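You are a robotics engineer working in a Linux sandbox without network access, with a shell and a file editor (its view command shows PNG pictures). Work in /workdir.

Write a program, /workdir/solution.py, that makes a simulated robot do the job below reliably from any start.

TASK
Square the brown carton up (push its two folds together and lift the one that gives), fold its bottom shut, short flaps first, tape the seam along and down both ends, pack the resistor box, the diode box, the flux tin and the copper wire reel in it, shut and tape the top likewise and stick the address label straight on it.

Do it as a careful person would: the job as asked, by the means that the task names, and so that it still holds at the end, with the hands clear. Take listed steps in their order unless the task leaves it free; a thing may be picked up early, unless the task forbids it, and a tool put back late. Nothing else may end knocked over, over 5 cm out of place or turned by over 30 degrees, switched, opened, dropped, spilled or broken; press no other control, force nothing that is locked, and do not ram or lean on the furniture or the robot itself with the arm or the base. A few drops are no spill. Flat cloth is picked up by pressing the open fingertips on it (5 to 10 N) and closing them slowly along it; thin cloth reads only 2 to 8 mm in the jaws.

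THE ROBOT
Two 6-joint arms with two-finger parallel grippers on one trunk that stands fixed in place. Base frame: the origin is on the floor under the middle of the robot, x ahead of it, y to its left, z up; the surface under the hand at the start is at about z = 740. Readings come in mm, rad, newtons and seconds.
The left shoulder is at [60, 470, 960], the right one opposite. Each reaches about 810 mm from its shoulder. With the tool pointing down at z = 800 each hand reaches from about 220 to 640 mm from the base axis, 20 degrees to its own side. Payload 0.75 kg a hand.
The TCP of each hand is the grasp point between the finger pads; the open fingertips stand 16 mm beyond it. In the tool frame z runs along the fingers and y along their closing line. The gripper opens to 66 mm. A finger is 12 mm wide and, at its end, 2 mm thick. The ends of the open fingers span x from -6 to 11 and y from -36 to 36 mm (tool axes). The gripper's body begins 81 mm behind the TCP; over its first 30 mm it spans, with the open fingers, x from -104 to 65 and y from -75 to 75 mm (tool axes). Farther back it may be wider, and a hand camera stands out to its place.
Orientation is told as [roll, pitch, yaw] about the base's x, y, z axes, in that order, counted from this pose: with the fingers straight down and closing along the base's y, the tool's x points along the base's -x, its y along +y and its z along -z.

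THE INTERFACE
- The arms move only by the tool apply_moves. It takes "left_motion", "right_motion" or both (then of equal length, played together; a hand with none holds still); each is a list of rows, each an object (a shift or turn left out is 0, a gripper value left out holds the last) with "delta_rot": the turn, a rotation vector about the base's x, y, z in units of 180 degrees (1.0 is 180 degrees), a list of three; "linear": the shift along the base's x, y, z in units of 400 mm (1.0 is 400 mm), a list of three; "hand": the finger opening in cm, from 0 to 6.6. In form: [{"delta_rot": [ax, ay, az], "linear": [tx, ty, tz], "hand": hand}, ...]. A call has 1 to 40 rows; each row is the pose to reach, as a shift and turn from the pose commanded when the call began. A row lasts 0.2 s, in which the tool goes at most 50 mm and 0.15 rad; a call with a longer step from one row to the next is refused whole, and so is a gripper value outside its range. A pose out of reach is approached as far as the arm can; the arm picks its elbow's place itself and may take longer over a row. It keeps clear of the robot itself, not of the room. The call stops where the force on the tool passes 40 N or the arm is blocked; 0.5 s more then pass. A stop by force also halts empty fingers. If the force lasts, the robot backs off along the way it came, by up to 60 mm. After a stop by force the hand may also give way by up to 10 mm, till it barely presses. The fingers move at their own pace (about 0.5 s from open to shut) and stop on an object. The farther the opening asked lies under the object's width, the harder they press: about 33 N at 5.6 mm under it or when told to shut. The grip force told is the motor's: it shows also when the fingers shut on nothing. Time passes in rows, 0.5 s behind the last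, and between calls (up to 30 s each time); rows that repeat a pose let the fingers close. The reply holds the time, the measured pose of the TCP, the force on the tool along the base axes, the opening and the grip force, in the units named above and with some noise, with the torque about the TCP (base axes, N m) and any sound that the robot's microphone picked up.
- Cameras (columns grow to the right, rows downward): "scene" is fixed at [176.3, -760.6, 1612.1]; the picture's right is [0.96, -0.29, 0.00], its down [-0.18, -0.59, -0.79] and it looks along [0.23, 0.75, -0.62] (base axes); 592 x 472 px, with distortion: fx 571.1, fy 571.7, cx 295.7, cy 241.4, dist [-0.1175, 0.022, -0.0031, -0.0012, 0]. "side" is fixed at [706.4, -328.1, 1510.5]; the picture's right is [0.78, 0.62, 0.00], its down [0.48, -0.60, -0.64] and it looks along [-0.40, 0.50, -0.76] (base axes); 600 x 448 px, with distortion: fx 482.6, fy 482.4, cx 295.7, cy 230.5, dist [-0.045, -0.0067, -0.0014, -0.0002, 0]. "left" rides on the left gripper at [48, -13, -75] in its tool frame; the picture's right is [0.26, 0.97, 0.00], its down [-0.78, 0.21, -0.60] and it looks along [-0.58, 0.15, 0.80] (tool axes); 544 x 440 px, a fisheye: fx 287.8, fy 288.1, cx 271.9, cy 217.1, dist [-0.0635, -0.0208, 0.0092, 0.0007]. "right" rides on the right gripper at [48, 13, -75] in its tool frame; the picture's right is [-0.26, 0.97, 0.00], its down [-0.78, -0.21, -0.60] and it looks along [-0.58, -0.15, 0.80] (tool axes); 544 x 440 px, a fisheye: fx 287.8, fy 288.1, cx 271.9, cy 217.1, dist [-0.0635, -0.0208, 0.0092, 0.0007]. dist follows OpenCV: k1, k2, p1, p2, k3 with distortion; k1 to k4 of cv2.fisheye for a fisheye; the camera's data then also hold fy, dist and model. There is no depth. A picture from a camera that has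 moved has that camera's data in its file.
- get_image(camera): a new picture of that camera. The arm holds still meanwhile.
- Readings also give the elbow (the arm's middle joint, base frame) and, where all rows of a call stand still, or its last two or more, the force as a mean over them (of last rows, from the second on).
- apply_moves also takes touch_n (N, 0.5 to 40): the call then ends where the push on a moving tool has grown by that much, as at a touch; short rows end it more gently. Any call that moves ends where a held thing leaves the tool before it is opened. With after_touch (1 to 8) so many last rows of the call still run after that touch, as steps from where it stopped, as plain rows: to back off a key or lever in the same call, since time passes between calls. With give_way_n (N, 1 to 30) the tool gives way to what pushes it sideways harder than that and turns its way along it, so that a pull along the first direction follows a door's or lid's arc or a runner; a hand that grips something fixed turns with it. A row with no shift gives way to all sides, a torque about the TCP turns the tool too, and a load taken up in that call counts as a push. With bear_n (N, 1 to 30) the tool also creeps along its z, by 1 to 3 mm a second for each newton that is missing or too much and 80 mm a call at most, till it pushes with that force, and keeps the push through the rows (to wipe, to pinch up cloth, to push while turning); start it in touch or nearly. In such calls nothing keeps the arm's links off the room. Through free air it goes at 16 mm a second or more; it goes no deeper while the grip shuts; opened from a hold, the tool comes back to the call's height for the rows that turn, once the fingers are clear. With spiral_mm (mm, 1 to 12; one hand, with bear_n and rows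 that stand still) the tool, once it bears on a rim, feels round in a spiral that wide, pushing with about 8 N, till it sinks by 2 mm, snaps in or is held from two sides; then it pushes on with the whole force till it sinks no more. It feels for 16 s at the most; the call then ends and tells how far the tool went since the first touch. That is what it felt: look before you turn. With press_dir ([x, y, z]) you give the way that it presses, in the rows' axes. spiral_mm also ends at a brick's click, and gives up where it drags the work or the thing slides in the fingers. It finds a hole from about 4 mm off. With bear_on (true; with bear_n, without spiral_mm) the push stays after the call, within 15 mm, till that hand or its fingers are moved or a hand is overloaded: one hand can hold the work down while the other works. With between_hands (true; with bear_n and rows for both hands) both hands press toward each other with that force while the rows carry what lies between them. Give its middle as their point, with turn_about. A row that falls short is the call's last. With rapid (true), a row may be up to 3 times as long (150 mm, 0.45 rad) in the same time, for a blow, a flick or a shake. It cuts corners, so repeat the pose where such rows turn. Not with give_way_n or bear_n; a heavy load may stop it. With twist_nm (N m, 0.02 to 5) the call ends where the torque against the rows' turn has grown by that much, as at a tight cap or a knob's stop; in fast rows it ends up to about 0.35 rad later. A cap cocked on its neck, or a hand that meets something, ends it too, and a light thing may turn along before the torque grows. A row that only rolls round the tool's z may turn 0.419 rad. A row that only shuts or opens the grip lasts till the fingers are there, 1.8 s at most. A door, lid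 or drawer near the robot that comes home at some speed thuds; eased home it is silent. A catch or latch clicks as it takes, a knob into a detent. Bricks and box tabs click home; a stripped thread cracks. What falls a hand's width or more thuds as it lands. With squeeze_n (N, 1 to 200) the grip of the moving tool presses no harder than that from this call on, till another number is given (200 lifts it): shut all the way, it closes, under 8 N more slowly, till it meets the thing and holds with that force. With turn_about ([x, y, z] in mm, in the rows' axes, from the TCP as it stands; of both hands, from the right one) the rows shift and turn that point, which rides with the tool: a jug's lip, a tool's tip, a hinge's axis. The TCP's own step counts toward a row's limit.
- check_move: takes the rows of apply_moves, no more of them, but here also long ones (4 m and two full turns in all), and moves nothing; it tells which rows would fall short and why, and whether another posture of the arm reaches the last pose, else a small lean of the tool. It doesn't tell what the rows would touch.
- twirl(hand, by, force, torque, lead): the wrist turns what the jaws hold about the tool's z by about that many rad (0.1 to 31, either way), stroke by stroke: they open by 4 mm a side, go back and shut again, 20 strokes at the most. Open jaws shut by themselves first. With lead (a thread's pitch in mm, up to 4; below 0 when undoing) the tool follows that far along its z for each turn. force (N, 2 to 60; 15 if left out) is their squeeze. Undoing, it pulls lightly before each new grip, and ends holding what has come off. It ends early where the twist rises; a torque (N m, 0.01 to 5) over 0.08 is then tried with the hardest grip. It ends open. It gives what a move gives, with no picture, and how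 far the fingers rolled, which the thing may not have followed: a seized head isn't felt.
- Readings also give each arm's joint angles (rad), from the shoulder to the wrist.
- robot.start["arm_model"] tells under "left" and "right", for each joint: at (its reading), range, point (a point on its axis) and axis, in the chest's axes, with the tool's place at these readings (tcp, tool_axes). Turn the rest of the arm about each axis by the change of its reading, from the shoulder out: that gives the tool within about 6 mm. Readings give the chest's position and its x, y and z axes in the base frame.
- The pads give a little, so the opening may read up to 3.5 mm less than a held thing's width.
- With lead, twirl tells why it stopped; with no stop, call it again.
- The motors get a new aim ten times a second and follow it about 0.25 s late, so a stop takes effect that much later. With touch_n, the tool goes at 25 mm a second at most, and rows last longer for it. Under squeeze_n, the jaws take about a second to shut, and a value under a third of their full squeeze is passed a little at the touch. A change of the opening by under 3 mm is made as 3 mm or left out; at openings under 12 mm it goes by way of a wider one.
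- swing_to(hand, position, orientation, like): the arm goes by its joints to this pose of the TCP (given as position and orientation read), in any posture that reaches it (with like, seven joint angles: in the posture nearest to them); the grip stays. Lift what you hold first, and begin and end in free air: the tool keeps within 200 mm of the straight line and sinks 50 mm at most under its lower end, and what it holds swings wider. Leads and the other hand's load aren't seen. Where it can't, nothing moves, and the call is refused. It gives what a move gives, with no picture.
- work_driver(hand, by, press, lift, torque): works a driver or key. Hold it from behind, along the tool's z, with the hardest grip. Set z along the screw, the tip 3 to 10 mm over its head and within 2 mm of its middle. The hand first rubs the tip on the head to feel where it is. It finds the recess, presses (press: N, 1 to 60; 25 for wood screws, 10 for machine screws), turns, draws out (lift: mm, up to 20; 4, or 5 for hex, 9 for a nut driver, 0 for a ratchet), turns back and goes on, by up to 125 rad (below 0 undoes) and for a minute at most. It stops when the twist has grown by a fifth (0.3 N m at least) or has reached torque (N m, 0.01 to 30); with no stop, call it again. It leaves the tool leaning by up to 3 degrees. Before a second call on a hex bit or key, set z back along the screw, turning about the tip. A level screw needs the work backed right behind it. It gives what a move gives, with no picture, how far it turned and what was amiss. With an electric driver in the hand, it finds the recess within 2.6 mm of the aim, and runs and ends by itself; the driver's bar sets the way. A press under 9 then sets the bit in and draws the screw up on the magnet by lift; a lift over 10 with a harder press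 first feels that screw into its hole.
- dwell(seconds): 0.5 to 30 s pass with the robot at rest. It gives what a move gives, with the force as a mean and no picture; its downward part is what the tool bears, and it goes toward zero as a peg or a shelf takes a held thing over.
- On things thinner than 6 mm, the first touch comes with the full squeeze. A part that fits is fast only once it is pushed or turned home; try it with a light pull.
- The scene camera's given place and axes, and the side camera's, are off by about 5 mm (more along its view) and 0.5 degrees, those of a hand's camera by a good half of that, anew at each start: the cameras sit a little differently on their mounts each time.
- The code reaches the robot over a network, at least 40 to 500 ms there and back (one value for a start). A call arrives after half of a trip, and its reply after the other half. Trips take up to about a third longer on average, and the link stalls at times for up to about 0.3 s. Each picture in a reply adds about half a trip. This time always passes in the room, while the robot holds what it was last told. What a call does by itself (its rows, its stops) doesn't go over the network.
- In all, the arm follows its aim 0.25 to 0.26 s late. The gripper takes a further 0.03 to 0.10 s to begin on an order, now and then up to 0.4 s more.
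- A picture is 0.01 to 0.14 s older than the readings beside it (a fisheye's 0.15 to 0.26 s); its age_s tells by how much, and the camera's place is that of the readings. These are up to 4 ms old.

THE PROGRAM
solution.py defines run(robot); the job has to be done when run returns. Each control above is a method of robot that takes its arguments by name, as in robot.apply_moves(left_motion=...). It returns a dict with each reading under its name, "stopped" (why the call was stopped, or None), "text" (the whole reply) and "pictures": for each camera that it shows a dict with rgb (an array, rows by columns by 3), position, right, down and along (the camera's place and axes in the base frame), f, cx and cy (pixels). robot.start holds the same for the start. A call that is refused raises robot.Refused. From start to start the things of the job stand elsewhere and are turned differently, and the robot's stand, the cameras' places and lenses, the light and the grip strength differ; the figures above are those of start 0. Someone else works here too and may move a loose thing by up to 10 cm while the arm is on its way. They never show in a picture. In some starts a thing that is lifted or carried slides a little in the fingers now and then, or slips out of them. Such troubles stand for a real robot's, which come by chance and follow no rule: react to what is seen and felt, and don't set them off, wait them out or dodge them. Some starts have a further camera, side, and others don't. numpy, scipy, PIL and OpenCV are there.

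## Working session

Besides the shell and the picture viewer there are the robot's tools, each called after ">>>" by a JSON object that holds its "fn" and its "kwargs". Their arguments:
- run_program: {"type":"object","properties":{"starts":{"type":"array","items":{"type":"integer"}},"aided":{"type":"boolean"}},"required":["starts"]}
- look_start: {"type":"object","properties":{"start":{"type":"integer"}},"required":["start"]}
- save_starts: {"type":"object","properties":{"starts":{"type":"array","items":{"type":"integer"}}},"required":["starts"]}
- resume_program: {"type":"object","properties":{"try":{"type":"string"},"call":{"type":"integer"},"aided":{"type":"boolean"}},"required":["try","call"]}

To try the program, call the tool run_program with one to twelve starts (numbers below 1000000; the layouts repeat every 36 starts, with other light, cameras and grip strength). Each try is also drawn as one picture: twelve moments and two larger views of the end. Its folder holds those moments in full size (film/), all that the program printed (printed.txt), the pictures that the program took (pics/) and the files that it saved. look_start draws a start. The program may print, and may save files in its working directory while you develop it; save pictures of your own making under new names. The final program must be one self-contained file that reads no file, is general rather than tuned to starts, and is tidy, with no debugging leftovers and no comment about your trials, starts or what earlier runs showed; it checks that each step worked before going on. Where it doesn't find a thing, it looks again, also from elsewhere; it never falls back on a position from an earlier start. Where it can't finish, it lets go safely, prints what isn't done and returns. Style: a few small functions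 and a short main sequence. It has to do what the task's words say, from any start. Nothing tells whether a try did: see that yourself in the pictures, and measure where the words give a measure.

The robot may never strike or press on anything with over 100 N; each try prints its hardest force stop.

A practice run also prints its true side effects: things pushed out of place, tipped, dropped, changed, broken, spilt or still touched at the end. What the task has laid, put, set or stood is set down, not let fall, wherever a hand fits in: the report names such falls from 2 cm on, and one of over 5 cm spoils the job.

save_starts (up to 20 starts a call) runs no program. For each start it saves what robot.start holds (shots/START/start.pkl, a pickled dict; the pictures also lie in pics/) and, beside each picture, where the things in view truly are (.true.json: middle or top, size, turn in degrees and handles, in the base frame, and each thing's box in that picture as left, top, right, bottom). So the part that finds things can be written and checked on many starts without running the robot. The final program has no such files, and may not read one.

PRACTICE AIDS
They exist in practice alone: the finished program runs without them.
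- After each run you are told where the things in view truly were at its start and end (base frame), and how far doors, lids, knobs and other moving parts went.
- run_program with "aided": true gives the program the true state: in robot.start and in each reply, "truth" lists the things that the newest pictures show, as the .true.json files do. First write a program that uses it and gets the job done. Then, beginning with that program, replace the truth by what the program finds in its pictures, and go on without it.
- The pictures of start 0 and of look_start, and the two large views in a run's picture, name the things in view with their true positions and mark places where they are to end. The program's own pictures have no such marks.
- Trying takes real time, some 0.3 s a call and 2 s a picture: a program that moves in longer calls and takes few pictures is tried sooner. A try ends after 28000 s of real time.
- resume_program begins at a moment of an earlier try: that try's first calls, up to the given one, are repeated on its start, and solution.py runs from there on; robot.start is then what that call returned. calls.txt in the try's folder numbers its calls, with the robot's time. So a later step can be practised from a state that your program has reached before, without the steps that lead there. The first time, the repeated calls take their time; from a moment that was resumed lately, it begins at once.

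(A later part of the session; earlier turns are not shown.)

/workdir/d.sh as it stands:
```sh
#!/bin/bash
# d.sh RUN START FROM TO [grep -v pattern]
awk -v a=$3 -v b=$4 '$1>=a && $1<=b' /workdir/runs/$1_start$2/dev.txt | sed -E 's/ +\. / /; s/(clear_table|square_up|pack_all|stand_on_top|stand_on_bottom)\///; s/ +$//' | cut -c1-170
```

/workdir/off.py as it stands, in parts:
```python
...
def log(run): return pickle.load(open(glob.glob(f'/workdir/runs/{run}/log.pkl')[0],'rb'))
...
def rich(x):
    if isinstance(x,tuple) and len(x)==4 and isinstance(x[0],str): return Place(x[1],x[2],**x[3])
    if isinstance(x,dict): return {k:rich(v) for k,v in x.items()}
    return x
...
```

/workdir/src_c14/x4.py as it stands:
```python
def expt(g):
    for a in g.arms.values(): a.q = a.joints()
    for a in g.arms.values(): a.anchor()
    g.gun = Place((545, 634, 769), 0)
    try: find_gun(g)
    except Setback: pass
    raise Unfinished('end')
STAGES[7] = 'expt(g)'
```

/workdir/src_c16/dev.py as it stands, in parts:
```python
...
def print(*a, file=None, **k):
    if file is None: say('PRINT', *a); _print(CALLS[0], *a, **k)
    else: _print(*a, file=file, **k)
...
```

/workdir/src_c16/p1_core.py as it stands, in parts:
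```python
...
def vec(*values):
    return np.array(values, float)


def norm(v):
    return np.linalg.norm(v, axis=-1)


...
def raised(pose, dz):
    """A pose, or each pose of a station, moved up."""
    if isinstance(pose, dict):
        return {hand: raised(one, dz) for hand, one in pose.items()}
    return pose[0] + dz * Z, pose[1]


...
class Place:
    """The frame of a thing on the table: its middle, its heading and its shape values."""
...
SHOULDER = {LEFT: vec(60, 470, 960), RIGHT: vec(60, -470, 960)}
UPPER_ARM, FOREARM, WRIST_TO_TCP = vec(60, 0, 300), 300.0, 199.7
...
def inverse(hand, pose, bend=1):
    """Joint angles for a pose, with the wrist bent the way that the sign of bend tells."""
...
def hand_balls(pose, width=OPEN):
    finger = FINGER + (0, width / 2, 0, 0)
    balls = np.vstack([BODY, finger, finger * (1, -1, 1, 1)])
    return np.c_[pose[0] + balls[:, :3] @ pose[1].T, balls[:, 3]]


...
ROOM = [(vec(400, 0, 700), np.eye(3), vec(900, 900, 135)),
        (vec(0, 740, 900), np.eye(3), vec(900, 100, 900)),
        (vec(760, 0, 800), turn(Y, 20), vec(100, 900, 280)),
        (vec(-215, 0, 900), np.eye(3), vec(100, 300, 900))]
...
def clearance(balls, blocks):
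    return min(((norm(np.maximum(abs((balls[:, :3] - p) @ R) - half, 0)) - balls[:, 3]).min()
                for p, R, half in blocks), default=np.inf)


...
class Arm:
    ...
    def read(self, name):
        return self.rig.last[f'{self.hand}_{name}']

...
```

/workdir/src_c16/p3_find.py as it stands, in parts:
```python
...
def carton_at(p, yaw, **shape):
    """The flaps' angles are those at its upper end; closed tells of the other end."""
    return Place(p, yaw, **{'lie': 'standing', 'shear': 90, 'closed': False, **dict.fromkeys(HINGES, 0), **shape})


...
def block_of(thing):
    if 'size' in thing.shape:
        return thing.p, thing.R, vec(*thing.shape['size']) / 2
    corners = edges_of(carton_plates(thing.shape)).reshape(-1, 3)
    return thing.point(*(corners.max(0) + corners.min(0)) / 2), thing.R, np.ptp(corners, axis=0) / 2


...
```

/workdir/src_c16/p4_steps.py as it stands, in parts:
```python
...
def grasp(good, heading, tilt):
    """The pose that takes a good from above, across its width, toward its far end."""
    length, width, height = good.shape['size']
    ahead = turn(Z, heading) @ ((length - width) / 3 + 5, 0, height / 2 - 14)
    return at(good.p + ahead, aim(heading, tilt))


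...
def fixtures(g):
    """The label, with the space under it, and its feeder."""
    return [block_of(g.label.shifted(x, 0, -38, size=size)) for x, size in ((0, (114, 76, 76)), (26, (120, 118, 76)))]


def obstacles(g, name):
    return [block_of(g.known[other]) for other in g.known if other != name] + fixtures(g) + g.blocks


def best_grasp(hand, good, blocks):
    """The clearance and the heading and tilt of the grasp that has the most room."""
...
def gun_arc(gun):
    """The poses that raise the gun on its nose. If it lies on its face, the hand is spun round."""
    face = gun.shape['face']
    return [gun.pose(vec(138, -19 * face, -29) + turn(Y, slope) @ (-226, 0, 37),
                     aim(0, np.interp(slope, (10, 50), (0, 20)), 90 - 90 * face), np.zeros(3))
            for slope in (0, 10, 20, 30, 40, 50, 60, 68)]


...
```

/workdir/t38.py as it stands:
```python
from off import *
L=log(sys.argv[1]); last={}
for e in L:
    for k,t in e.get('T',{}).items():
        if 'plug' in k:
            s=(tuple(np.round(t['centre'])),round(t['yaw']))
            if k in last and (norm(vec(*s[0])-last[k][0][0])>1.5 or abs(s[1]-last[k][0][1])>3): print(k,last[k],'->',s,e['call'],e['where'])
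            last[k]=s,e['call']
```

```bash
cd /workdir && ./d.sh 110 1010 757 836 | grep -v "find_gun/travel\|/travel" | cut -c1-150 | head -70; echo; ./d.sh 110 1011 520 790 | grep "TRUE\|PRINT\|stopped\|straddle" | grep -v carton | sed 's/pack_goods.//; s/find_good.\{0,1\}\///; s/ [0-9.]*s$//' | cut -c1-140 | head -90
```

```text
757 tape t1523 r 397,96,904 e0,-2,1 F6,8,-1 w20
758 tape t1526 r 293,-298,1026 e-3,-2,4 F3,3,1 w20
759 tape/return_gun/put_gun_back t1527 l 199,111,1235 e-1,0,0 F0,6,-10 w22
760 tape/return_gun/put_gun_back t1532 l 446,393,1180 e1,0,-2 F-5,-2,-9 w22
762 tape/return_gun/put_gun_back/find_gun_in_hand grip TRUE a123 141,-43,207 GOT a124 131,-34,218 q92 0.3s
763 tape/return_gun/put_gun_back t1536 l 507,445,1150 e86,76,-134 F-2,0,-2 w0 stopped in row 5 (left hand): the held thing left the tool; the commande
764 tape/return_gun/put_gun_back t1537 l 508,444,1151 e-1,1,-1 F2,0,0 w0
765 tape/return_gun/put_gun_back t1537 r 291,-301,1024 e0,0,0 F-1,-1,-2 w20
765 PRINT put the tape gun back: stopped in row 5 (left hand): the held thing left the tool; the commanded pose is now the measured one
766 tape/withdraw/release t1538 l 510,443,1154 e-1,1,-2 F1,1,0 w0
767 tape/withdraw/release t1539 r 291,-301,1024 e0,0,0 F0,0,-1 w20
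768 tape/withdraw/release t1540 l 510,443,1155 e0,0,0 F0,1,-1 w0
769 tape/withdraw/release t1541 r 291,-301,1024 e0,0,0 F-1,0,-1 w20
770 tape/return_gun/is_home/find_gun t1543 l 374,502,993 e0,0,2 F5,2,1 w66
772 tape/return_gun/is_home/find_gun gun TRUE 614,498,767 y-98 t176 GOT None q26 4.2s
773 tape/return_gun/is_home/find_gun t1551 l 379,472,1022 e1,-1,0 F-4,0,-2 w66
775 tape/return_gun/is_home/find_gun gun TRUE 614,498,767 y-98 t176 GOT None q31 4.3s
776 tape/return_gun/is_home/find_gun t1560 l 407,518,1030 e1,1,0 F-5,-1,-3 w66
778 tape/return_gun/is_home/find_gun gun TRUE 614,498,767 y-98 t176 GOT 626,496,767 y-95 f-1 q97 3.2s
779 tape/return_gun/take_gun/reach_gun/find_gun t1567 l 529,453,993 e1,0,-1 F-7,0,-2 w66
781 tape/return_gun/take_gun/reach_gun/find_gun gun TRUE 614,498,767 y-98 t176 GOT 624,496,767 y-97 f-1 q87 3.2s
782 tape/return_gun/take_gun/reach_gun/slide t1573 r 291,-300,1028 e-1,0,2 F0,-2,-5 w20
783 tape/return_gun/take_gun/reach_gun/slide t1577 l 620,457,898 e-1,0,-1 F-11,2,-2 w20
784 tape/return_gun/take_gun/reach_gun/slide t1578 l 619,456,815 e1,1,-3 F2,-1,2 w20
785 tape/return_gun/take_gun/reach_gun/slide t1579 l 619,457,809 e1,0,3 F-9,2,2 w20
786 tape/return_gun/take_gun/reach_gun/slide t1580 l 621,456,811 e-1,1,1 F-1,0,-3 w20
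787 tape/return_gun/take_gun/reach_gun/slide t1582 l 621,453,800 e-1,4,-8 F1,-5,24 w21
788 tape/return_gun/take_gun/reach_gun/slide t1585 l 507,451,800 e-3,0,-8 F10,-1,9 w20
789 tape/return_gun/take_gun/reach_gun/slide t1587 l 504,450,892 e0,1,0 F-2,0,-3 w20
790 tape/return_gun/take_gun/reach_gun/find_gun t1592 l 411,447,991 e2,0,1 F6,-1,2 w66
792 tape/return_gun/take_gun/reach_gun/find_gun gun TRUE 507,496,767 y-100 t176 GOT 518,495,767 y-98 f-1 q86 2.1s
793 tape/return_gun/take_gun/reach_gun/slide t1601 l 512,456,898 e1,0,-1 F-7,3,-1 w20
794 tape/return_gun/take_gun/reach_gun/slide t1602 l 512,455,814 e1,1,-2 F2,0,3 w20
795 tape/return_gun/take_gun/reach_gun/slide t1603 l 513,456,810 e0,0,2 F-4,0,1 w20
796 tape/return_gun/take_gun/reach_gun/slide t1605 l 512,457,812 e1,-1,0 F6,-2,-1 w20
797 tape/return_gun/take_gun/reach_gun/slide t1606 l 511,456,801 e2,0,-9 F-9,-2,22 w21
798 tape/return_gun/take_gun/reach_gun/slide t1608 l 507,443,800 e-4,-1,-8 F7,2,11 w20
799 tape/return_gun/take_gun/reach_gun/slide t1609 l 504,441,892 e-1,1,0 F-1,1,-3 w20
800 tape/return_gun/take_gun/reach_gun/find_gun t1615 l 413,436,992 e0,0,1 F6,0,1 w66
802 tape/return_gun/take_gun/reach_gun/find_gun gun TRUE 506,484,767 y-100 t176 GOT 518,483,767 y-98 f-1 q84 2.1s
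803 tape/return_gun/take_gun/reach_gun/slide t1622 l 513,445,898 e-1,-1,-1 F-8,2,-2 w21
804 tape/return_gun/take_gun/reach_gun/slide t1623 l 512,445,814 e1,0,-2 F2,-1,2 w21
805 tape/return_gun/take_gun/reach_gun/slide t1624 l 512,446,810 e0,-1,2 F-6,1,1 w21
806 tape/return_gun/take_gun/reach_gun/slide t1625 l 515,444,813 e-2,0,-1 F-2,1,-3 w21
807 tape/return_gun/take_gun/reach_gun/slide t1627 l 515,441,800 e-2,4,-8 F0,-6,27 w22
808 tape/return_gun/take_gun/reach_gun/slide t1628 l 538,423,800 e-5,-2,-8 F-10,6,19 w21
809 tape/return_gun/take_gun/reach_gun/slide t1630 l 533,420,892 e-1,1,0 F-1,0,-4 w21
810 tape/return_gun/take_gun/reach_gun/find_gun t1634 l 443,417,992 e0,0,0 F6,-1,2 w66
812 tape/return_gun/take_gun/reach_gun/find_gun gun TRUE 531,469,767 y-98 t176 GOT 542,468,767 y-96 f-1 q90 2.5s
813 tape/return_gun/take_gun/reach_gun/slide t1642 l 538,430,899 e-1,-1,-2 F-8,2,0 w20
814 tape/return_gun/take_gun/reach_gun/slide t1643 l 537,429,814 e1,0,-2 F1,-1,2 w20
815 tape/return_gun/take_gun/reach_gun/slide t1644 l 537,429,811 e1,0,1 F0,0,2 w20
816 tape/return_gun/take_gun/reach_gun/slide t1646 l 539,427,801 e-1,3,-9 F-4,-2,25 w21
817 tape/return_gun/take_gun/reach_gun/slide t1648 l 468,405,800 e-3,1,-8 F10,0,11 w20
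818 tape/return_gun/take_gun/reach_gun/slide t1650 l 465,403,891 e-1,3,1 F0,0,-3 w20
819 tape/return_gun/take_gun/reach_gun/find_gun t1654 l 375,401,993 e-2,0,0 F5,-2,1 w66
821 tape/return_gun/take_gun/reach_gun/find_gun gun TRUE 467,448,767 y-98 t176 GOT 478,448,767 y-96 f-1 q92 2.8s
822 tape/return_gun/take_gun/reach_gun/slide t1662 l 473,410,897 e0,-1,0 F-7,3,-1 w20
823 tape/return_gun/take_gun/reach_gun/slide t1663 l 474,409,813 e0,1,-1 F1,0,2 w20
824 tape/return_gun/take_gun/reach_gun/slide t1665 l 474,406,800 e0,3,-8 F-4,-4,27 w21
825 tape/return_gun/take_gun/reach_gun/slide t1668 l 578,436,802 e-3,0,-10 F-12,0,18 w21
826 tape/return_gun/take_gun/reach_gun/slide t1670 l 575,436,892 e-1,0,0 F-1,1,-3 w20
827 tape/return_gun/take_gun/reach_gun/find_gun t1674 l 484,431,991 e-1,1,1 F6,-1,2 w66
829 tape/return_gun/take_gun/reach_gun/find_gun gun TRUE 569,479,767 y-98 t176 GOT 579,477,767 y-97 f-1 q82 2.8s
830 tape/return_gun/take_gun/reach_gun/slide t1682 l 574,438,898 e0,0,-1 F-9,2,-1 w20
831 tape/return_gun/take_gun/reach_gun/slide t1683 l 574,438,812 e0,0,0 F2,-1,1 w20
832 tape/return_gun/take_gun/reach_gun/slide t1685 l 573,435,800 e2,3,-8 F-5,-1,21 w21
833 tape/return_gun/take_gun/reach_gun/slide t1687 l 506,442,800 e-2,0,-8 F11,-1,9 w20
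834 tape/return_gun/take_gun/reach_gun/slide t1689 l 503,441,892 e0,0,0 F-1,0,-3 w20
834 PRINT Not done: pick the fallen tape gun up.

520 pack/pick/find_good good copper wire reel TRUE 341,-102,756 y139  GOT 340,-101,756 y0  q188
522 pack/pick/straddle t1100 l 344,-104,795 e0,-1,-2 F1,-2,2 w66
523 pack/pick/straddle t1101 l 346,-106,793 e-2,1,0 F-3,6,2 w66
524 pack/pick/straddle t1102 l 344,-104,790 e0,-1,3 F6,-11,-2 w66
525 pack/pick/straddle t1103 l 343,-104,792 e1,0,1 F4,-9,-2 w66
526 pack/pick/straddle t1104 l 342,-106,761 e1,1,-3 F1,-3,3 w66
527 pack/pick/straddle t1105 l 343,-105,756 e0,0,2 F-5,11,2 w66
529 pack/pick t1109 l 342,-106,864 e2,1,4 F-5,10,-2 w0 stopped in row 5 (left hand): the held thing left the tool; the commanded pose is now
531 PRINT pack the goods: stopped in row 5 (left hand): the held thing left the tool; the commanded pose is now the measured one
544 unpacked packed resistor box TRUE 412,-95,755 y90  GOT None q2
544 unpacked packed flux tin TRUE 473,-76,753 y138  GOT None q1
544 unpacked packed copper wire reel TRUE 344,-95,756 y147  GOT None q23
550 find_good good resistor box TRUE 412,-95,755 y90  GOT 411,-92,755 y90  q0,137
550 find_good good flux tin TRUE 473,-76,753 y138  GOT 471,-73,753 y0  q0,188
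550 find_good good copper wire reel TRUE 344,-95,756 y147  GOT 342,-93,756 y0  q114,220
554 pack/pick/find_good good copper wire reel TRUE 344,-95,756 y147  GOT 343,-95,756 y0  q175
556 pack/pick/straddle t1156 l 347,-98,795 e-1,0,-2 F1,-3,2 w66
557 pack/pick/straddle t1157 l 348,-101,794 e-2,2,-1 F1,-2,2 w66
558 pack/pick/straddle t1158 l 345,-99,791 e1,0,2 F3,-6,-3 w66
559 pack/pick/straddle t1159 l 346,-97,793 e0,-1,0 F6,-12,-2 w66
560 pack/pick/straddle t1160 l 346,-98,762 e0,-1,-4 F2,-1,2 w66
561 pack/pick/straddle t1162 l 345,-97,755 e1,-2,3 F-1,3,2 w66
562 pack/pick/straddle t1163 l 345,-97,756 e1,-1,2 F-4,10,2 w66
566 pack/set_down t1169 l 369,-58,898 e0,388,57 F-4,8,-4 w50 stopped in row 5 (left hand): the arm was blocked; the commanded pose is now th
568 PRINT pack the goods: stopped in row 5 (left hand): the arm was blocked; the commanded pose is now the measured one
591 unpacked packed resistor box TRUE 412,-95,755 y90  GOT None q1
591 unpacked packed flux tin TRUE 473,-76,753 y138  GOT None q2
591 unpacked packed copper wire reel TRUE 353,-102,756 y147  GOT None q22
597 find_good good resistor box TRUE 412,-95,755 y90  GOT 411,-92,755 y91  q0,136
597 find_good good flux tin TRUE 473,-76,753 y138  GOT 471,-73,753 y0  q0,187
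597 find_good good copper wire reel TRUE 353,-102,756 y147  GOT 351,-100,756 y0  q83,178
601 pack/pick/find_good good copper wire reel TRUE 353,-102,756 y147  GOT 352,-101,756 y0  q161
603 pack/pick/straddle t1231 l 357,-104,795 e-1,1,-2 F2,-3,2 w66
604 pack/pick/straddle t1232 l 358,-103,792 e-1,0,1 F1,-3,1 w66
605 pack/pick/straddle t1233 l 357,-101,755 e0,-3,3 F0,2,1 w66
606 pack/pick/straddle t1234 l 357,-105,758 e0,1,0 F-5,12,2 w66
625 unpacked packed resistor box TRUE 412,-95,755 y90  GOT None q2
625 unpacked packed flux tin TRUE 473,-76,753 y138  GOT None q1
625 unpacked packed copper wire reel TRUE 372,327,762 y-99  GOT 367,330,764 y0  q126
631 find_good good resistor box TRUE 412,-95,755 y90  GOT 410,-92,755 y90  q0,132
631 find_good good flux tin TRUE 473,-76,753 y138  GOT 470,-73,753 y0  q0,190
631 park/find_good good resistor box TRUE 412,-95,755 y90  GOT 410,-92,755 y90  q0,132
631 park/find_good good flux tin TRUE 473,-76,753 y138  GOT 470,-73,753 y0  q0,190
635 park/pick/find_good good flux tin TRUE 473,-76,753 y138  GOT 472,-74,753 y0  q144
637 park/pick/straddle t1302 r 477,-76,788 e0,2,-1 F2,0,2 w66
638 park/pick/straddle t1304 r 477,-74,785 e0,1,1 F-5,-5,1 w66
639 park/pick/straddle t1305 r 479,-74,752 e-2,0,0 F0,1,3 w66
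640 park/pick/straddle t1306 r 477,-74,751 e1,0,1 F1,1,0 w66
642 park/pick t1310 r 477,-70,863 e0,-4,-1 F-2,-3,-1 w0 stopped in row 5 (right hand): the held thing left the tool; the commanded pose is n
644 PRINT move the flux tin out of the way: stopped in row 5 (right hand): the held thing left the tool; the commanded pose is now the measu
654 park/find_good good resistor box TRUE 412,-95,755 y90  GOT 411,-92,755 y91  q0,131
654 park/find_good good flux tin TRUE 473,-90,753 y137  GOT 471,-87,753 y0  q0,185
658 park/pick/find_good good flux tin TRUE 473,-90,753 y137  GOT 473,-87,753 y0  q140
660 park/pick/straddle t1338 r 478,-90,788 e0,2,-1 F2,2,1 w66
661 park/pick/straddle t1339 r 478,-88,787 e0,0,0 F-5,-5,3 w66
662 park/pick/straddle t1340 r 479,-86,754 e-1,-1,-2 F1,0,2 w66
663 park/pick/straddle t1341 r 478,-87,751 e0,0,1 F0,2,1 w66
677 park/find_good good flux tin TRUE 471,-99,753 y122  GOT 469,-97,753 y0  q0,185
687 pack/pick/find_good good flux tin TRUE 471,-99,753 y122  GOT 472,-100,753 y0  q112
689 pack/pick/straddle t1387 l 477,-102,790 e-1,-1,-3 F1,-4,3 w66
690 pack/pick/straddle t1389 l 476,-103,786 e-1,0,1 F-8,10,1 w66
691 pack/pick/straddle t1390 l 480,-108,767 e-4,5,-15 F-4,8,9 w66
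692 pack/pick/straddle t1391 l 472,-110,787 e0,2,0 F4,-8,-3 w66
693 pack/pick/straddle t1392 l 469,-106,787 e2,-1,0 F-3,3,-3 w66
694 pack/pick/straddle t1394 l 472,-108,787 e0,0,0 F-4,6,2 w66
695 pack/pick/straddle t1395 l 478,-110,767 e-6,3,-15 F-5,11,10 w66
696 pack/pick/straddle t1396 l 481,-101,788 e-1,2,-1 F6,-12,-3 w66
697 pack/pick/straddle t1397 l 480,-98,786 e0,0,1 F9,-11,-4 w66
698 pack/pick/straddle t1398 l 483,-99,761 e-3,0,-9 F-5,8,6 w66
698 PRINT pack the goods: a finger comes down on it
713 unpacked packed resistor box TRUE 408,-91,755 y90  GOT None q2
713 unpacked packed flux tin TRUE 476,-98,753 y124  GOT None q1
719 find_good good resistor box TRUE 408,-91,755 y90  GOT 407,-89,755 y90  q0,135
719 find_good good flux tin TRUE 476,-98,753 y124  GOT 474,-95,753 y0  q0,185
723 pack/pick/find_good good flux tin TRUE 476,-98,753 y124  GOT 476,-98,753 y0  q117
725 pack/pick/straddle t1448 l 480,-101,790 e-1,0,-3 F2,-2,2 w66
726 pack/pick/straddle t1449 l 481,-100,786 e-1,-1,1 F2,-1,2 w66
727 pack/pick/straddle t1450 l 484,-102,760 e-5,1,-7 F-6,10,6 w66
728 pack/pick/straddle t1451 l 485,-103,758 e-5,1,-6 F8,-6,10 w66
729 pack/pick/straddle t1453 l 484,-102,757 e-4,1,-5 F11,-10,10 w66
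730 pack/pick/straddle t1454 l 481,-101,757 e-2,0,-5 F5,-1,14 w66
731 pack/pick/straddle t1455 l 481,-101,758 e-1,0,-6 F-1,7,14 w66
732 pack/pick/straddle t1456 l 481,-102,757 e-2,1,-5 F-3,11,16 w65
733 pack/pick/straddle t1457 l 481,-103,757 e-2,2,-4 F8,-3,18 w65
752 unpacked packed resistor box TRUE 391,-84,755 y86  GOT None q2
752 unpacked packed flux tin TRUE 307,322,760 y-106  GOT 303,325,761 y0  q153
758 find_good good resistor box TRUE 391,-84,755 y86  GOT 389,-82,755 y87  q26,140
762 pack/pick/find_good good resistor box TRUE 391,-84,755 y86  GOT 388,-87,755 y86  q159
764 pack/pick/straddle t1524 l 386,-104,792 e1,1,-1 F1,-2,2 w66
765 pack/pick/straddle t1525 l 387,-102,788 e0,-1,3 F3,-4,1 w66
```

```bash
cd /workdir && ./d.sh 110 1011 562 575 | cut -c1-130; echo; ./d.sh 110 1011 766 800 | grep -v "carton TRUE\|find_carton" | cut -c1-140; python3 t38.py runs/110_start1011 2>&1 | tail -5; ./d.sh 110 1011 1 200 | grep "good.*TRUE" | sed 's/find_good.\{0,1\}\///; s/ [0-9.]*s$//' | cut -c1-120 | uniq | tail -22
```

```text
562 pack_goods/pack/pick/straddle t1163 l 345,-97,756 e1,-1,2 F-4,10,2 w66
563 pack_goods/pack/pick t1164 l 345,-99,757 e1,0,1 F1,0,4 w50
564 pack_goods/pack/pick t1166 l 342,-96,858 e4,-2,10 F0,0,-5 w50
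565 pack_goods/pack t1167 l 343,-98,959 e3,1,5 F-5,10,-4 w50
566 pack_goods/pack/set_down t1169 l 369,-58,898 e0,388,57 F-4,8,-4 w50 stopped in row 5 (left hand): the arm was blocked; the com
567 pack_goods/pack/set_down t1170 l 368,-59,899 e0,1,-1 F-1,0,-3 w50
568 pack_goods/pack/set_down t1171 r 289,-302,1027 e0,0,0 F1,2,2 w66
568 PRINT pack the goods: stopped in row 5 (left hand): the arm was blocked; the commanded pose is now the measured one
569 withdraw/put_good_back t1172 l 364,-53,962 e2,1,-15 F-2,4,-3 w50
570 withdraw/put_good_back/set_down t1174 l 346,-97,860 e0,-2,8 F6,-13,-2 w50
571 withdraw/put_good_back/set_down t1176 l 346,-95,802 e0,-3,1 F1,-2,0 w50
572 withdraw/put_good_back/set_down t1177 l 346,-99,800 e0,1,3 F-5,10,-1 w50
573 withdraw/put_good_back/set_down t1178 l 344,-98,798 e2,-1,5 F6,-13,-5 w50
574 withdraw/put_good_back/set_down t1179 l 347,-96,801 e-1,-2,2 F1,-2,-5 w50
575 withdraw/put_good_back/set_down t1181 l 350,-100,765 e-4,1,-6 F2,-2,0 w50

766 pack_goods/pack/pick/straddle t1526 l 386,-103,791 e1,0,0 F8,-10,-3 w66
767 pack_goods/pack/pick/straddle t1527 l 385,-103,759 e1,-1,-3 F-2,5,1 w66
768 pack_goods/pack/pick/straddle t1528 l 387,-103,754 e0,0,2 F-7,10,3 w66
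769 pack_goods/pack/pick/straddle t1529 l 386,-104,757 e0,0,-1 F-3,2,-3 w66
770 pack_goods/pack/pick t1531 l 387,-104,758 e0,1,-2 F3,-2,0 w48
771 pack_goods/pack/pick t1533 l 385,-104,862 e1,1,4 F4,-5,1 w0 stopped in row 4 (left hand): the held thing left the tool; the commanded po
772 pack_goods/pack/pick t1534 l 385,-104,861 e1,0,1 F5,-6,0 w0
773 pack_goods/pack/pick t1535 r 289,-302,1026 e0,0,0 F0,0,-1 w66
773 PRINT pack the goods: stopped in row 4 (left hand): the held thing left the tool; the commanded pose is now the measured one
774 withdraw/release t1536 l 385,-104,860 e0,0,1 F7,-9,1 w0
775 withdraw/release t1537 r 289,-302,1027 e0,0,0 F0,0,0 w66
776 withdraw/release t1538 l 385,-104,860 e0,0,0 F1,0,0 w0
777 withdraw/release t1539 r 289,-302,1027 e0,0,0 F1,0,1 w66
784 pack_goods/unpacked t1556 l 327,303,984 e0,-1,-1 F0,0,3 w66
786 pack_goods/unpacked packed resistor box TRUE 388,-125,755 y88  GOT None q2 0.3s
787 pack_goods/find_goods/find_good t1559 l 408,217,1053 e1,-1,-1 F-4,3,-3 w66
788 pack_goods/find_goods/find_good t1562 r 380,-50,1018 e-1,-1,-1 F-3,-4,-1 w66
792 pack_goods/find_goods/find_good good resistor box TRUE 388,-125,755 y88  GOT 387,-123,755 y88  q0,137 3.6s
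792 pack_goods/park/find_goods/find_good good resistor box TRUE 388,-125,755 y88  GOT 387,-123,755 y88  q0,137 3.5s
793 pack_goods/park/pick t1575 l 329,431,1077 e1,-1,3 F5,0,3 w66
794 pack_goods/park/pick t1578 r 384,-145,868 e1,1,1 F5,3,-2 w66
796 pack_goods/park/pick/find_good good resistor box TRUE 388,-125,755 y88  GOT 386,-121,755 y89  q155 2.0s
797 pack_goods/park/pick t1582 r 386,-104,838 e1,-1,-2 F-4,-4,0 w66
798 pack_goods/park/pick/straddle t1584 r 385,-106,791 e1,1,0 F0,0,2 w66
799 pack_goods/park/pick/straddle t1585 r 387,-104,790 e-1,-1,1 F-4,-4,1 w66
800 pack_goods/park/pick/straddle t1586 r 387,-103,756 e0,-1,0 F0,1,2 w66
    L=log(sys.argv[1]); last={}
  File "/workdir/off.py", line 5, in log
    def log(run): return pickle.load(open(glob.glob(f'/workdir/runs/{run}/log.pkl')[0],'rb'))
                                          ~~~~~~~~~~~~~~~~~~~~~~~~~~~~~~~~~~~~~~~~~^^^
IndexError: list index out of range
90 find_things/find_good good resistor box TRUE 330,0,755 y-151  GOT 327,2,755 y-151  q130,128
90 find_things/find_good good diode box TRUE 479,16,754 y-110  GOT 477,19,754 y-110  q77,117
90 find_things/find_good good flux tin TRUE 473,-76,753 y138  GOT 471,-73,753 y0  q0,182
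90 find_things/find_good good copper wire reel TRUE 341,-102,756 y139  GOT 339,-100,756 y0  q108,224
90 park/find_good good resistor box TRUE 330,0,755 y-151  GOT 327,2,755 y-151  q130,128
90 park/find_good good diode box TRUE 479,16,754 y-110  GOT 477,19,754 y-110  q77,117
90 park/find_good good flux tin TRUE 473,-76,753 y138  GOT 471,-73,753 y0  q0,182
90 park/find_good good copper wire reel TRUE 341,-102,756 y139  GOT 339,-100,756 y0  q108,224
94 park/pick/find_good good resistor box TRUE 330,0,755 y-151  GOT 329,4,755 y-152  q155
115 park/find_good good resistor box TRUE 412,-95,755 y90  GOT 411,-92,755 y91  q0,135
115 park/find_good good diode box TRUE 479,16,754 y-110  GOT 477,19,754 y-110  q77,111
115 park/find_good good flux tin TRUE 473,-76,753 y138  GOT 471,-73,753 y0  q0,189
115 park/find_good good copper wire reel TRUE 341,-102,756 y139  GOT 339,-101,756 y0  q107,212
128 park/draw_out/find_good good diode box TRUE 444,11,754 y-110  GOT 442,15,754 y-109  q2,127
132 park/pick/find_good good diode box TRUE 444,11,754 y-110  GOT 439,10,754 y-110  q145
150 park/find_good good diode box TRUE 446,-4,754 y-90  GOT 444,-1,754 y-90  q0,131
```

```bash
cd /workdir && python3 t38.py 110_start1011 | tail -4; cat > t40.py <<'EOF'
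from off import *
for f in ('p3c_look','p4_steps'): exec(compile(open(f'/workdir/src/{f}.py').read(),f,'exec'))
np.set_printoptions(precision=2)
L=log('110_start1011')
for e in L:
    if e['kind']=='good' and 'pick' in e['where'] and e['call'] in (554,601,687,723,762):
        g=types.SimpleNamespace(**rich(e['prior'])); g.blocks=[block_of(g.carton)]; name=e['args'][0]
        r,h,t=best_grasp(LEFT,g.known[name],obstacles(g,name)); pose=grasp(rich(e['got']),h,t)
        print(e['call'],name,round(r),h,t,[ (n[0],int(clearance(hand_balls(pose),[block_of(k)]))) for n,k in g.known.items() if n!=name],int(clearance(hand_balls(pose),fixtures(g))))
        for dz in (0,110,200): P=raised(pose,dz); print('   ',inverse(LEFT,P),int(norm(P[0]-P[1][:,2]*WRIST_TO_TCP-SHOULDER[LEFT])))
EOF
python3 t40.py
```

```text
blue banana plug (((np.float64(391.0), np.float64(-189.0), np.float64(746.0)), 90), 762) -> ((np.float64(391.0), np.float64(-249.0), np.float64(746.0)), -103) 796 pack_all/pack_goods/park/pick/find_good
554 copper wire reel 12 315.0 20 [('r', 13), ('f', 73)] 138
    [ 1.15  1.01  0.92 -0.16  0.88  0.44] 566
    [ 1.15  0.88  0.81 -0.13  1.13  0.4 ] 577
    [ 1.15  0.91  0.44 -0.12  1.46  0.35] 601
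601 copper wire reel 11 330.0 20 [('r', 10), ('f', 70)] 142
    [ 1.16  1.11  0.73 -0.24  1.03  0.73] 584
    [ 1.16  1.    0.58 -0.21  1.29  0.67] 595
    [ 1.16  1.04  0.2  -0.21  1.62  0.6 ] 618
687 flux tin -8 315.0 36 [('r', -4)] 28
    [ 0.98  1.16  0.74 -0.19  0.63  0.31] 584
    [ 0.98  1.    0.68 -0.15  0.84  0.26] 588
    [ 0.98  1.1   0.2  -0.12  1.23  0.2 ] 606
723 flux tin 1 315.0 36 [('r', 2)] 24
    [ 0.97  1.17  0.73 -0.18  0.63  0.3 ] 584
    [ 0.97  1.01  0.68 -0.14  0.84  0.25] 588
    [ 0.97  1.1   0.2  -0.11  1.23  0.19] 606
762 resistor box 12 266.74509938412723 28 [] 63
    [ 0.96  1.09  0.81  0.39  0.88 -0.86] 577
    [ 0.96  0.95  0.72  0.33  1.1  -0.77] 585
    [ 0.96  1.06  0.2   0.3   1.49 -0.64] 607
```

```bash
cd /workdir && ./d.sh 110 1008 252 300 | grep -v "find_carton/travel" | cut -c1-150
```

```text
252 lay_ready/drag/slide t556 r 290,-298,1026 e-1,-2,4 F3,3,2 w66
253 lay_ready/drag/slide t558 l 504,231,854 e-3,1,-1 F-5,3,1 w21
254 lay_ready/drag/slide t559 l 501,233,770 e0,-1,-2 F1,-1,2 w21
255 lay_ready/drag/slide t561 l 503,231,767 e-2,1,1 F-4,3,2 w21
256 lay_ready/drag/slide t562 l 501,232,766 e0,0,2 F7,-3,-2 w21
257 lay_ready/drag/slide t564 l 497,233,750 e3,-2,-2 F-8,4,21 w20
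258 lay_ready/drag/slide t568 l 368,237,751 e0,1,-3 F8,-2,9 w21
259 lay_ready/drag/slide t570 l 368,235,847 e0,3,1 F0,0,-4 w21
260 lay_ready/find_carton t574 l 349,348,1063 e-3,2,2 F0,1,-3 w66
261 lay_ready/find_carton t577 r 250,63,1009 e0,1,-3 F-2,-6,-2 w66
265 lay_ready/find_carton carton TRUE 374,266,746 y0 llying s2 c0 n0 f0 r0 l0 t1 GOT 372,263,745 y0 llying s2 c0 n0 f0 r0 l0 q99,91 1.2s
266 cage_folds t586 l 374,466,846 e1,2,1 F1,1,2 w66
267 cage_folds t590 r 374,54,851 e1,1,-2 F-3,-4,0 w66
268 cage_folds t591 l 371,463,763 e4,2,-1 F-1,0,3 w4 r 377,57,766 e-2,0,-1 F0,-1,2 w15
269 cage_folds t593 l 375,464,760 e0,1,2 F-2,-1,2 w4 r 374,57,763 e0,1,2 F1,2,2 w15
270 cage_folds t594 l 376,465,761 e-1,-1,1 F0,0,-4 w4
271 cage_folds t596 l 376,463,739 e-1,-1,0 F-9,2,16 w4 r 374,60,741 e0,0,-5 F-6,-11,13 w15
272 cage_folds t598 l 377,460,739 e-2,-11,-1 F1,-2,-1 w4 r 371,72,741 e3,2,-3 F2,2,4 w15 stopped in row 4 (left hand): the force on the tool passed it
273 cage_folds t599 l 377,459,739 e0,0,0 F0,1,-1 w4
274 cage_folds t600 r 371,71,741 e0,1,0 F-2,-2,0 w15
274 PRINT square the carton up: stopped in row 4 (left hand): the force on the tool passed its limit at 40 N (the readings are from after the stop); t
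275 withdraw/release t601 l 377,459,739 e0,0,0 F0,0,0 w4
276 withdraw/release t602 l 377,458,742 e-1,1,-3 F-1,0,8 w16
277 withdraw/release t605 l 378,484,844 e-1,-1,-1 F1,-1,-3 w19
278 withdraw/release t606 r 373,71,743 e0,0,0 F0,1,0 w15
279 withdraw/release t608 r 373,73,745 e0,-2,-3 F0,1,0 w30
280 withdraw/release t611 r 369,43,843 e2,2,2 F-1,-1,-2 w30
281 withdraw/release t612 l 379,486,846 e0,0,0 F1,-1,-1 w19
282 withdraw/release t613 l 379,486,846 e0,0,0 F0,0,-1 w34
283 withdraw/release t616 l 379,510,950 e0,-1,0 F0,0,-4 w34
284 withdraw/release t617 r 369,45,847 e1,0,-1 F0,1,0 w30
285 withdraw/release t619 r 370,44,847 e0,0,-1 F-2,-2,-2 w45
286 withdraw/release t622 r 369,19,950 e-1,0,-1 F0,0,-3 w45
287 find_carton t626 l 351,344,1065 e-1,0,0 F1,-1,-2 w66
288 find_carton t630 r 256,58,1005 e-2,1,0 F2,8,1 w66
292 find_carton carton TRUE 377,265,746 y0 llying s2 c0 n0 f0 r0 l0 t1 GOT 375,263,745 y-0 llying s2 c0 n0 f0 r0 l0 q103,82 1.2s
293 cage_folds t638 l 379,468,847 e0,0,0 F0,0,3 w66
294 cage_folds t642 r 377,55,852 e-1,0,-2 F-4,-5,1 w66
295 cage_folds t644 l 380,465,764 e-1,-1,-2 F0,0,2 w5 r 377,57,766 e-1,1,-2 F-1,-2,2 w15
296 cage_folds t645 l 379,463,760 e0,2,2 F1,1,3 w5 r 376,59,766 e0,-1,-1 F0,0,1 w15
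297 cage_folds t646 l 380,463,761 e0,1,1 F-1,0,-3 w5 r 377,57,765 e-1,0,0 F-1,-2,2 w15
298 cage_folds t648 l 378,463,739 e1,-1,0 F-8,-1,12 w4 r 376,58,741 e0,1,-4 F-8,-13,17 w15
299 cage_folds t650 l 378,456,739 e1,-7,-1 F1,20,6 w3 r 378,71,740 e-2,2,-2 F-11,-32,17 w12
300 pop/press_folds t652 l 378,455,739 e1,-1,-1 F-1,4,-1 w4 r 377,70,761 e-1,1,4 F5,3,-4 w14
```

```bash
cd /workdir && cat src/x4.py; cat > t41.py <<'EOF'
from off import *
for f in ('p3c_look','p4_steps'): exec(compile(open(f'/workdir/src/{f}.py').read(),f,'exec'))
def body(gun):
    f=gun.shape['face'] or 1
    B=vec((-140,-18,0,18),(-90,-18,0,18),(-40,-10,0,25),(39,10,0,55),(100,-25,0,28),(142,-51,0,16))*(1,f,1,1)
    return np.c_[gun.p+B[:,:3]@gun.R.T,B[:,3]]
def ok(g,gun):
    walls=[(g.gun_home.p+190*Y,np.eye(3),vec(900,100,900)),ROOM[2]]+g.blocks
    if clearance(body(gun),walls)<5 or (body(gun)[:,0]<290).any(): return 0
    arc=gun_arc(gun); q=[inverse(LEFT,p) for p in arc]
    if not(min(map(leeway,q))>0.03 and np.ptp(q,axis=0).max()<3): return 0
    return min(clearance(hand_balls(p,45),walls) for p in arc)>8
for hy,z in ((545,866),(545,792.5),(595,866)):
  for face in (1,-1):
    g=types.SimpleNamespace(gun_home=Place((450,hy,769),0),blocks=[block_of(carton_at((378,186,z),35,left=90,right=90,near=90,far=90,closed=z<800))])
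    print(hy,z,face,*['%d:%d'%(yaw,sum(ok(g,Place((x,y,769),yaw,face=face)) for x in range(380,640,20) for y in range(340,580,20))) for yaw in range(-180,180,15)])
EOF
python3 t41.py
```

```text
def expt(g):
    for a in g.arms.values(): a.q = a.joints()
    for a in g.arms.values(): a.anchor()
    g.gun = g.gun_home = home = Place((432, 591, 769), 4, face=1); g.grip = (119, vec(120, -52, 218)); g.left.weight = 4.5
    g.carton = carton_at((387, 192, 866), 35, near=100, far=98, left=90, right=90); g.holding.clear(); g.left.lever = TIP
    arm = g.left
    # lay it face down
    arm.go((vec(440, 400, 1190), aim(-45, 32)), mm=20)
    for trial in TRIALS:
        angle, roller = g.grip
        reach, steep = gun_axes(angle).T @ (roller - TIP), max(76, angle - 47)
        def pose(slope, up=0, spin=0):
            tip = vec(160, -51, up - 29) + turn(Y, slope) @ (vec(-11, 0, 29) - reach)
            return home.pose(np.maximum(tip, (-200, -200, -20)), aim(0, (angle - steep) * min(1, slope / 60)))
        arm.go(pose(steep, 120), pose(steep - trial[1], trial[0]), mm=20)
        arm.grip(OPEN); arm.weight, g.grip = 0, None
        arm.shift(-20, -10, 80)
        say('DROPPED', trial)
        return_gun(g)
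        step('take')(take_gun)(g); arm.go((vec(440, 400, 1190), aim(-45, 32)), mm=20)
    put_gun_back(g)
    raise Unfinished('end')
TRIALS = [(80, 5), (50, 0), (80, 2), (70, 20), (100, 8)]
STAGES[7] = 'expt(g)'
545 866 1 -180:2 -165:11 -150:18 -135:21 -120:20 -105:12 -90:10 -75:15 -60:36 -45:51 -30:38 -15:25 0:17 15:12 30:13 45:18 60:8 75:6 90:18 105:18 120:27 135:26 150:27 165:15
545 866 -1 -180:20 -165:27 -150:24 -135:10 -120:4 -105:13 -90:15 -75:8 -60:14 -45:18 -30:17 -15:12 0:9 15:18 30:17 45:10 60:7 75:1 90:5 105:18 120:28 135:32 150:21 165:10
545 792.5 1 -180:2 -165:11 -150:18 -135:21 -120:20 -105:12 -90:10 -75:15 -60:36 -45:56 -30:46 -15:29 0:19 15:13 30:14 45:20 60:12 75:8 90:23 105:24 120:33 135:30 150:30 165:15
545 792.5 -1 -180:20 -165:28 -150:24 -135:10 -120:4 -105:13 -90:15 -75:8 -60:14 -45:18 -30:17 -15:12 0:11 15:21 30:22 45:18 60:17 75:12 90:17 105:29 120:34 135:37 150:25 165:10
595 866 1 -180:6 -165:11 -150:30 -135:31 -120:36 -105:42 -90:37 -75:32 -60:54 -45:65 -30:48 -15:28 0:17 15:14 30:19 45:36 60:22 75:19 90:42 105:43 120:43 135:47 150:42 165:24
595 866 -1 -180:20 -165:30 -150:36 -135:31 -120:14 -105:23 -90:38 -75:30 -60:28 -45:36 -30:23 -15:16 0:13 15:18 30:32 45:31 60:20 75:7 90:19 105:41 120:49 135:42 150:27 165:11
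```

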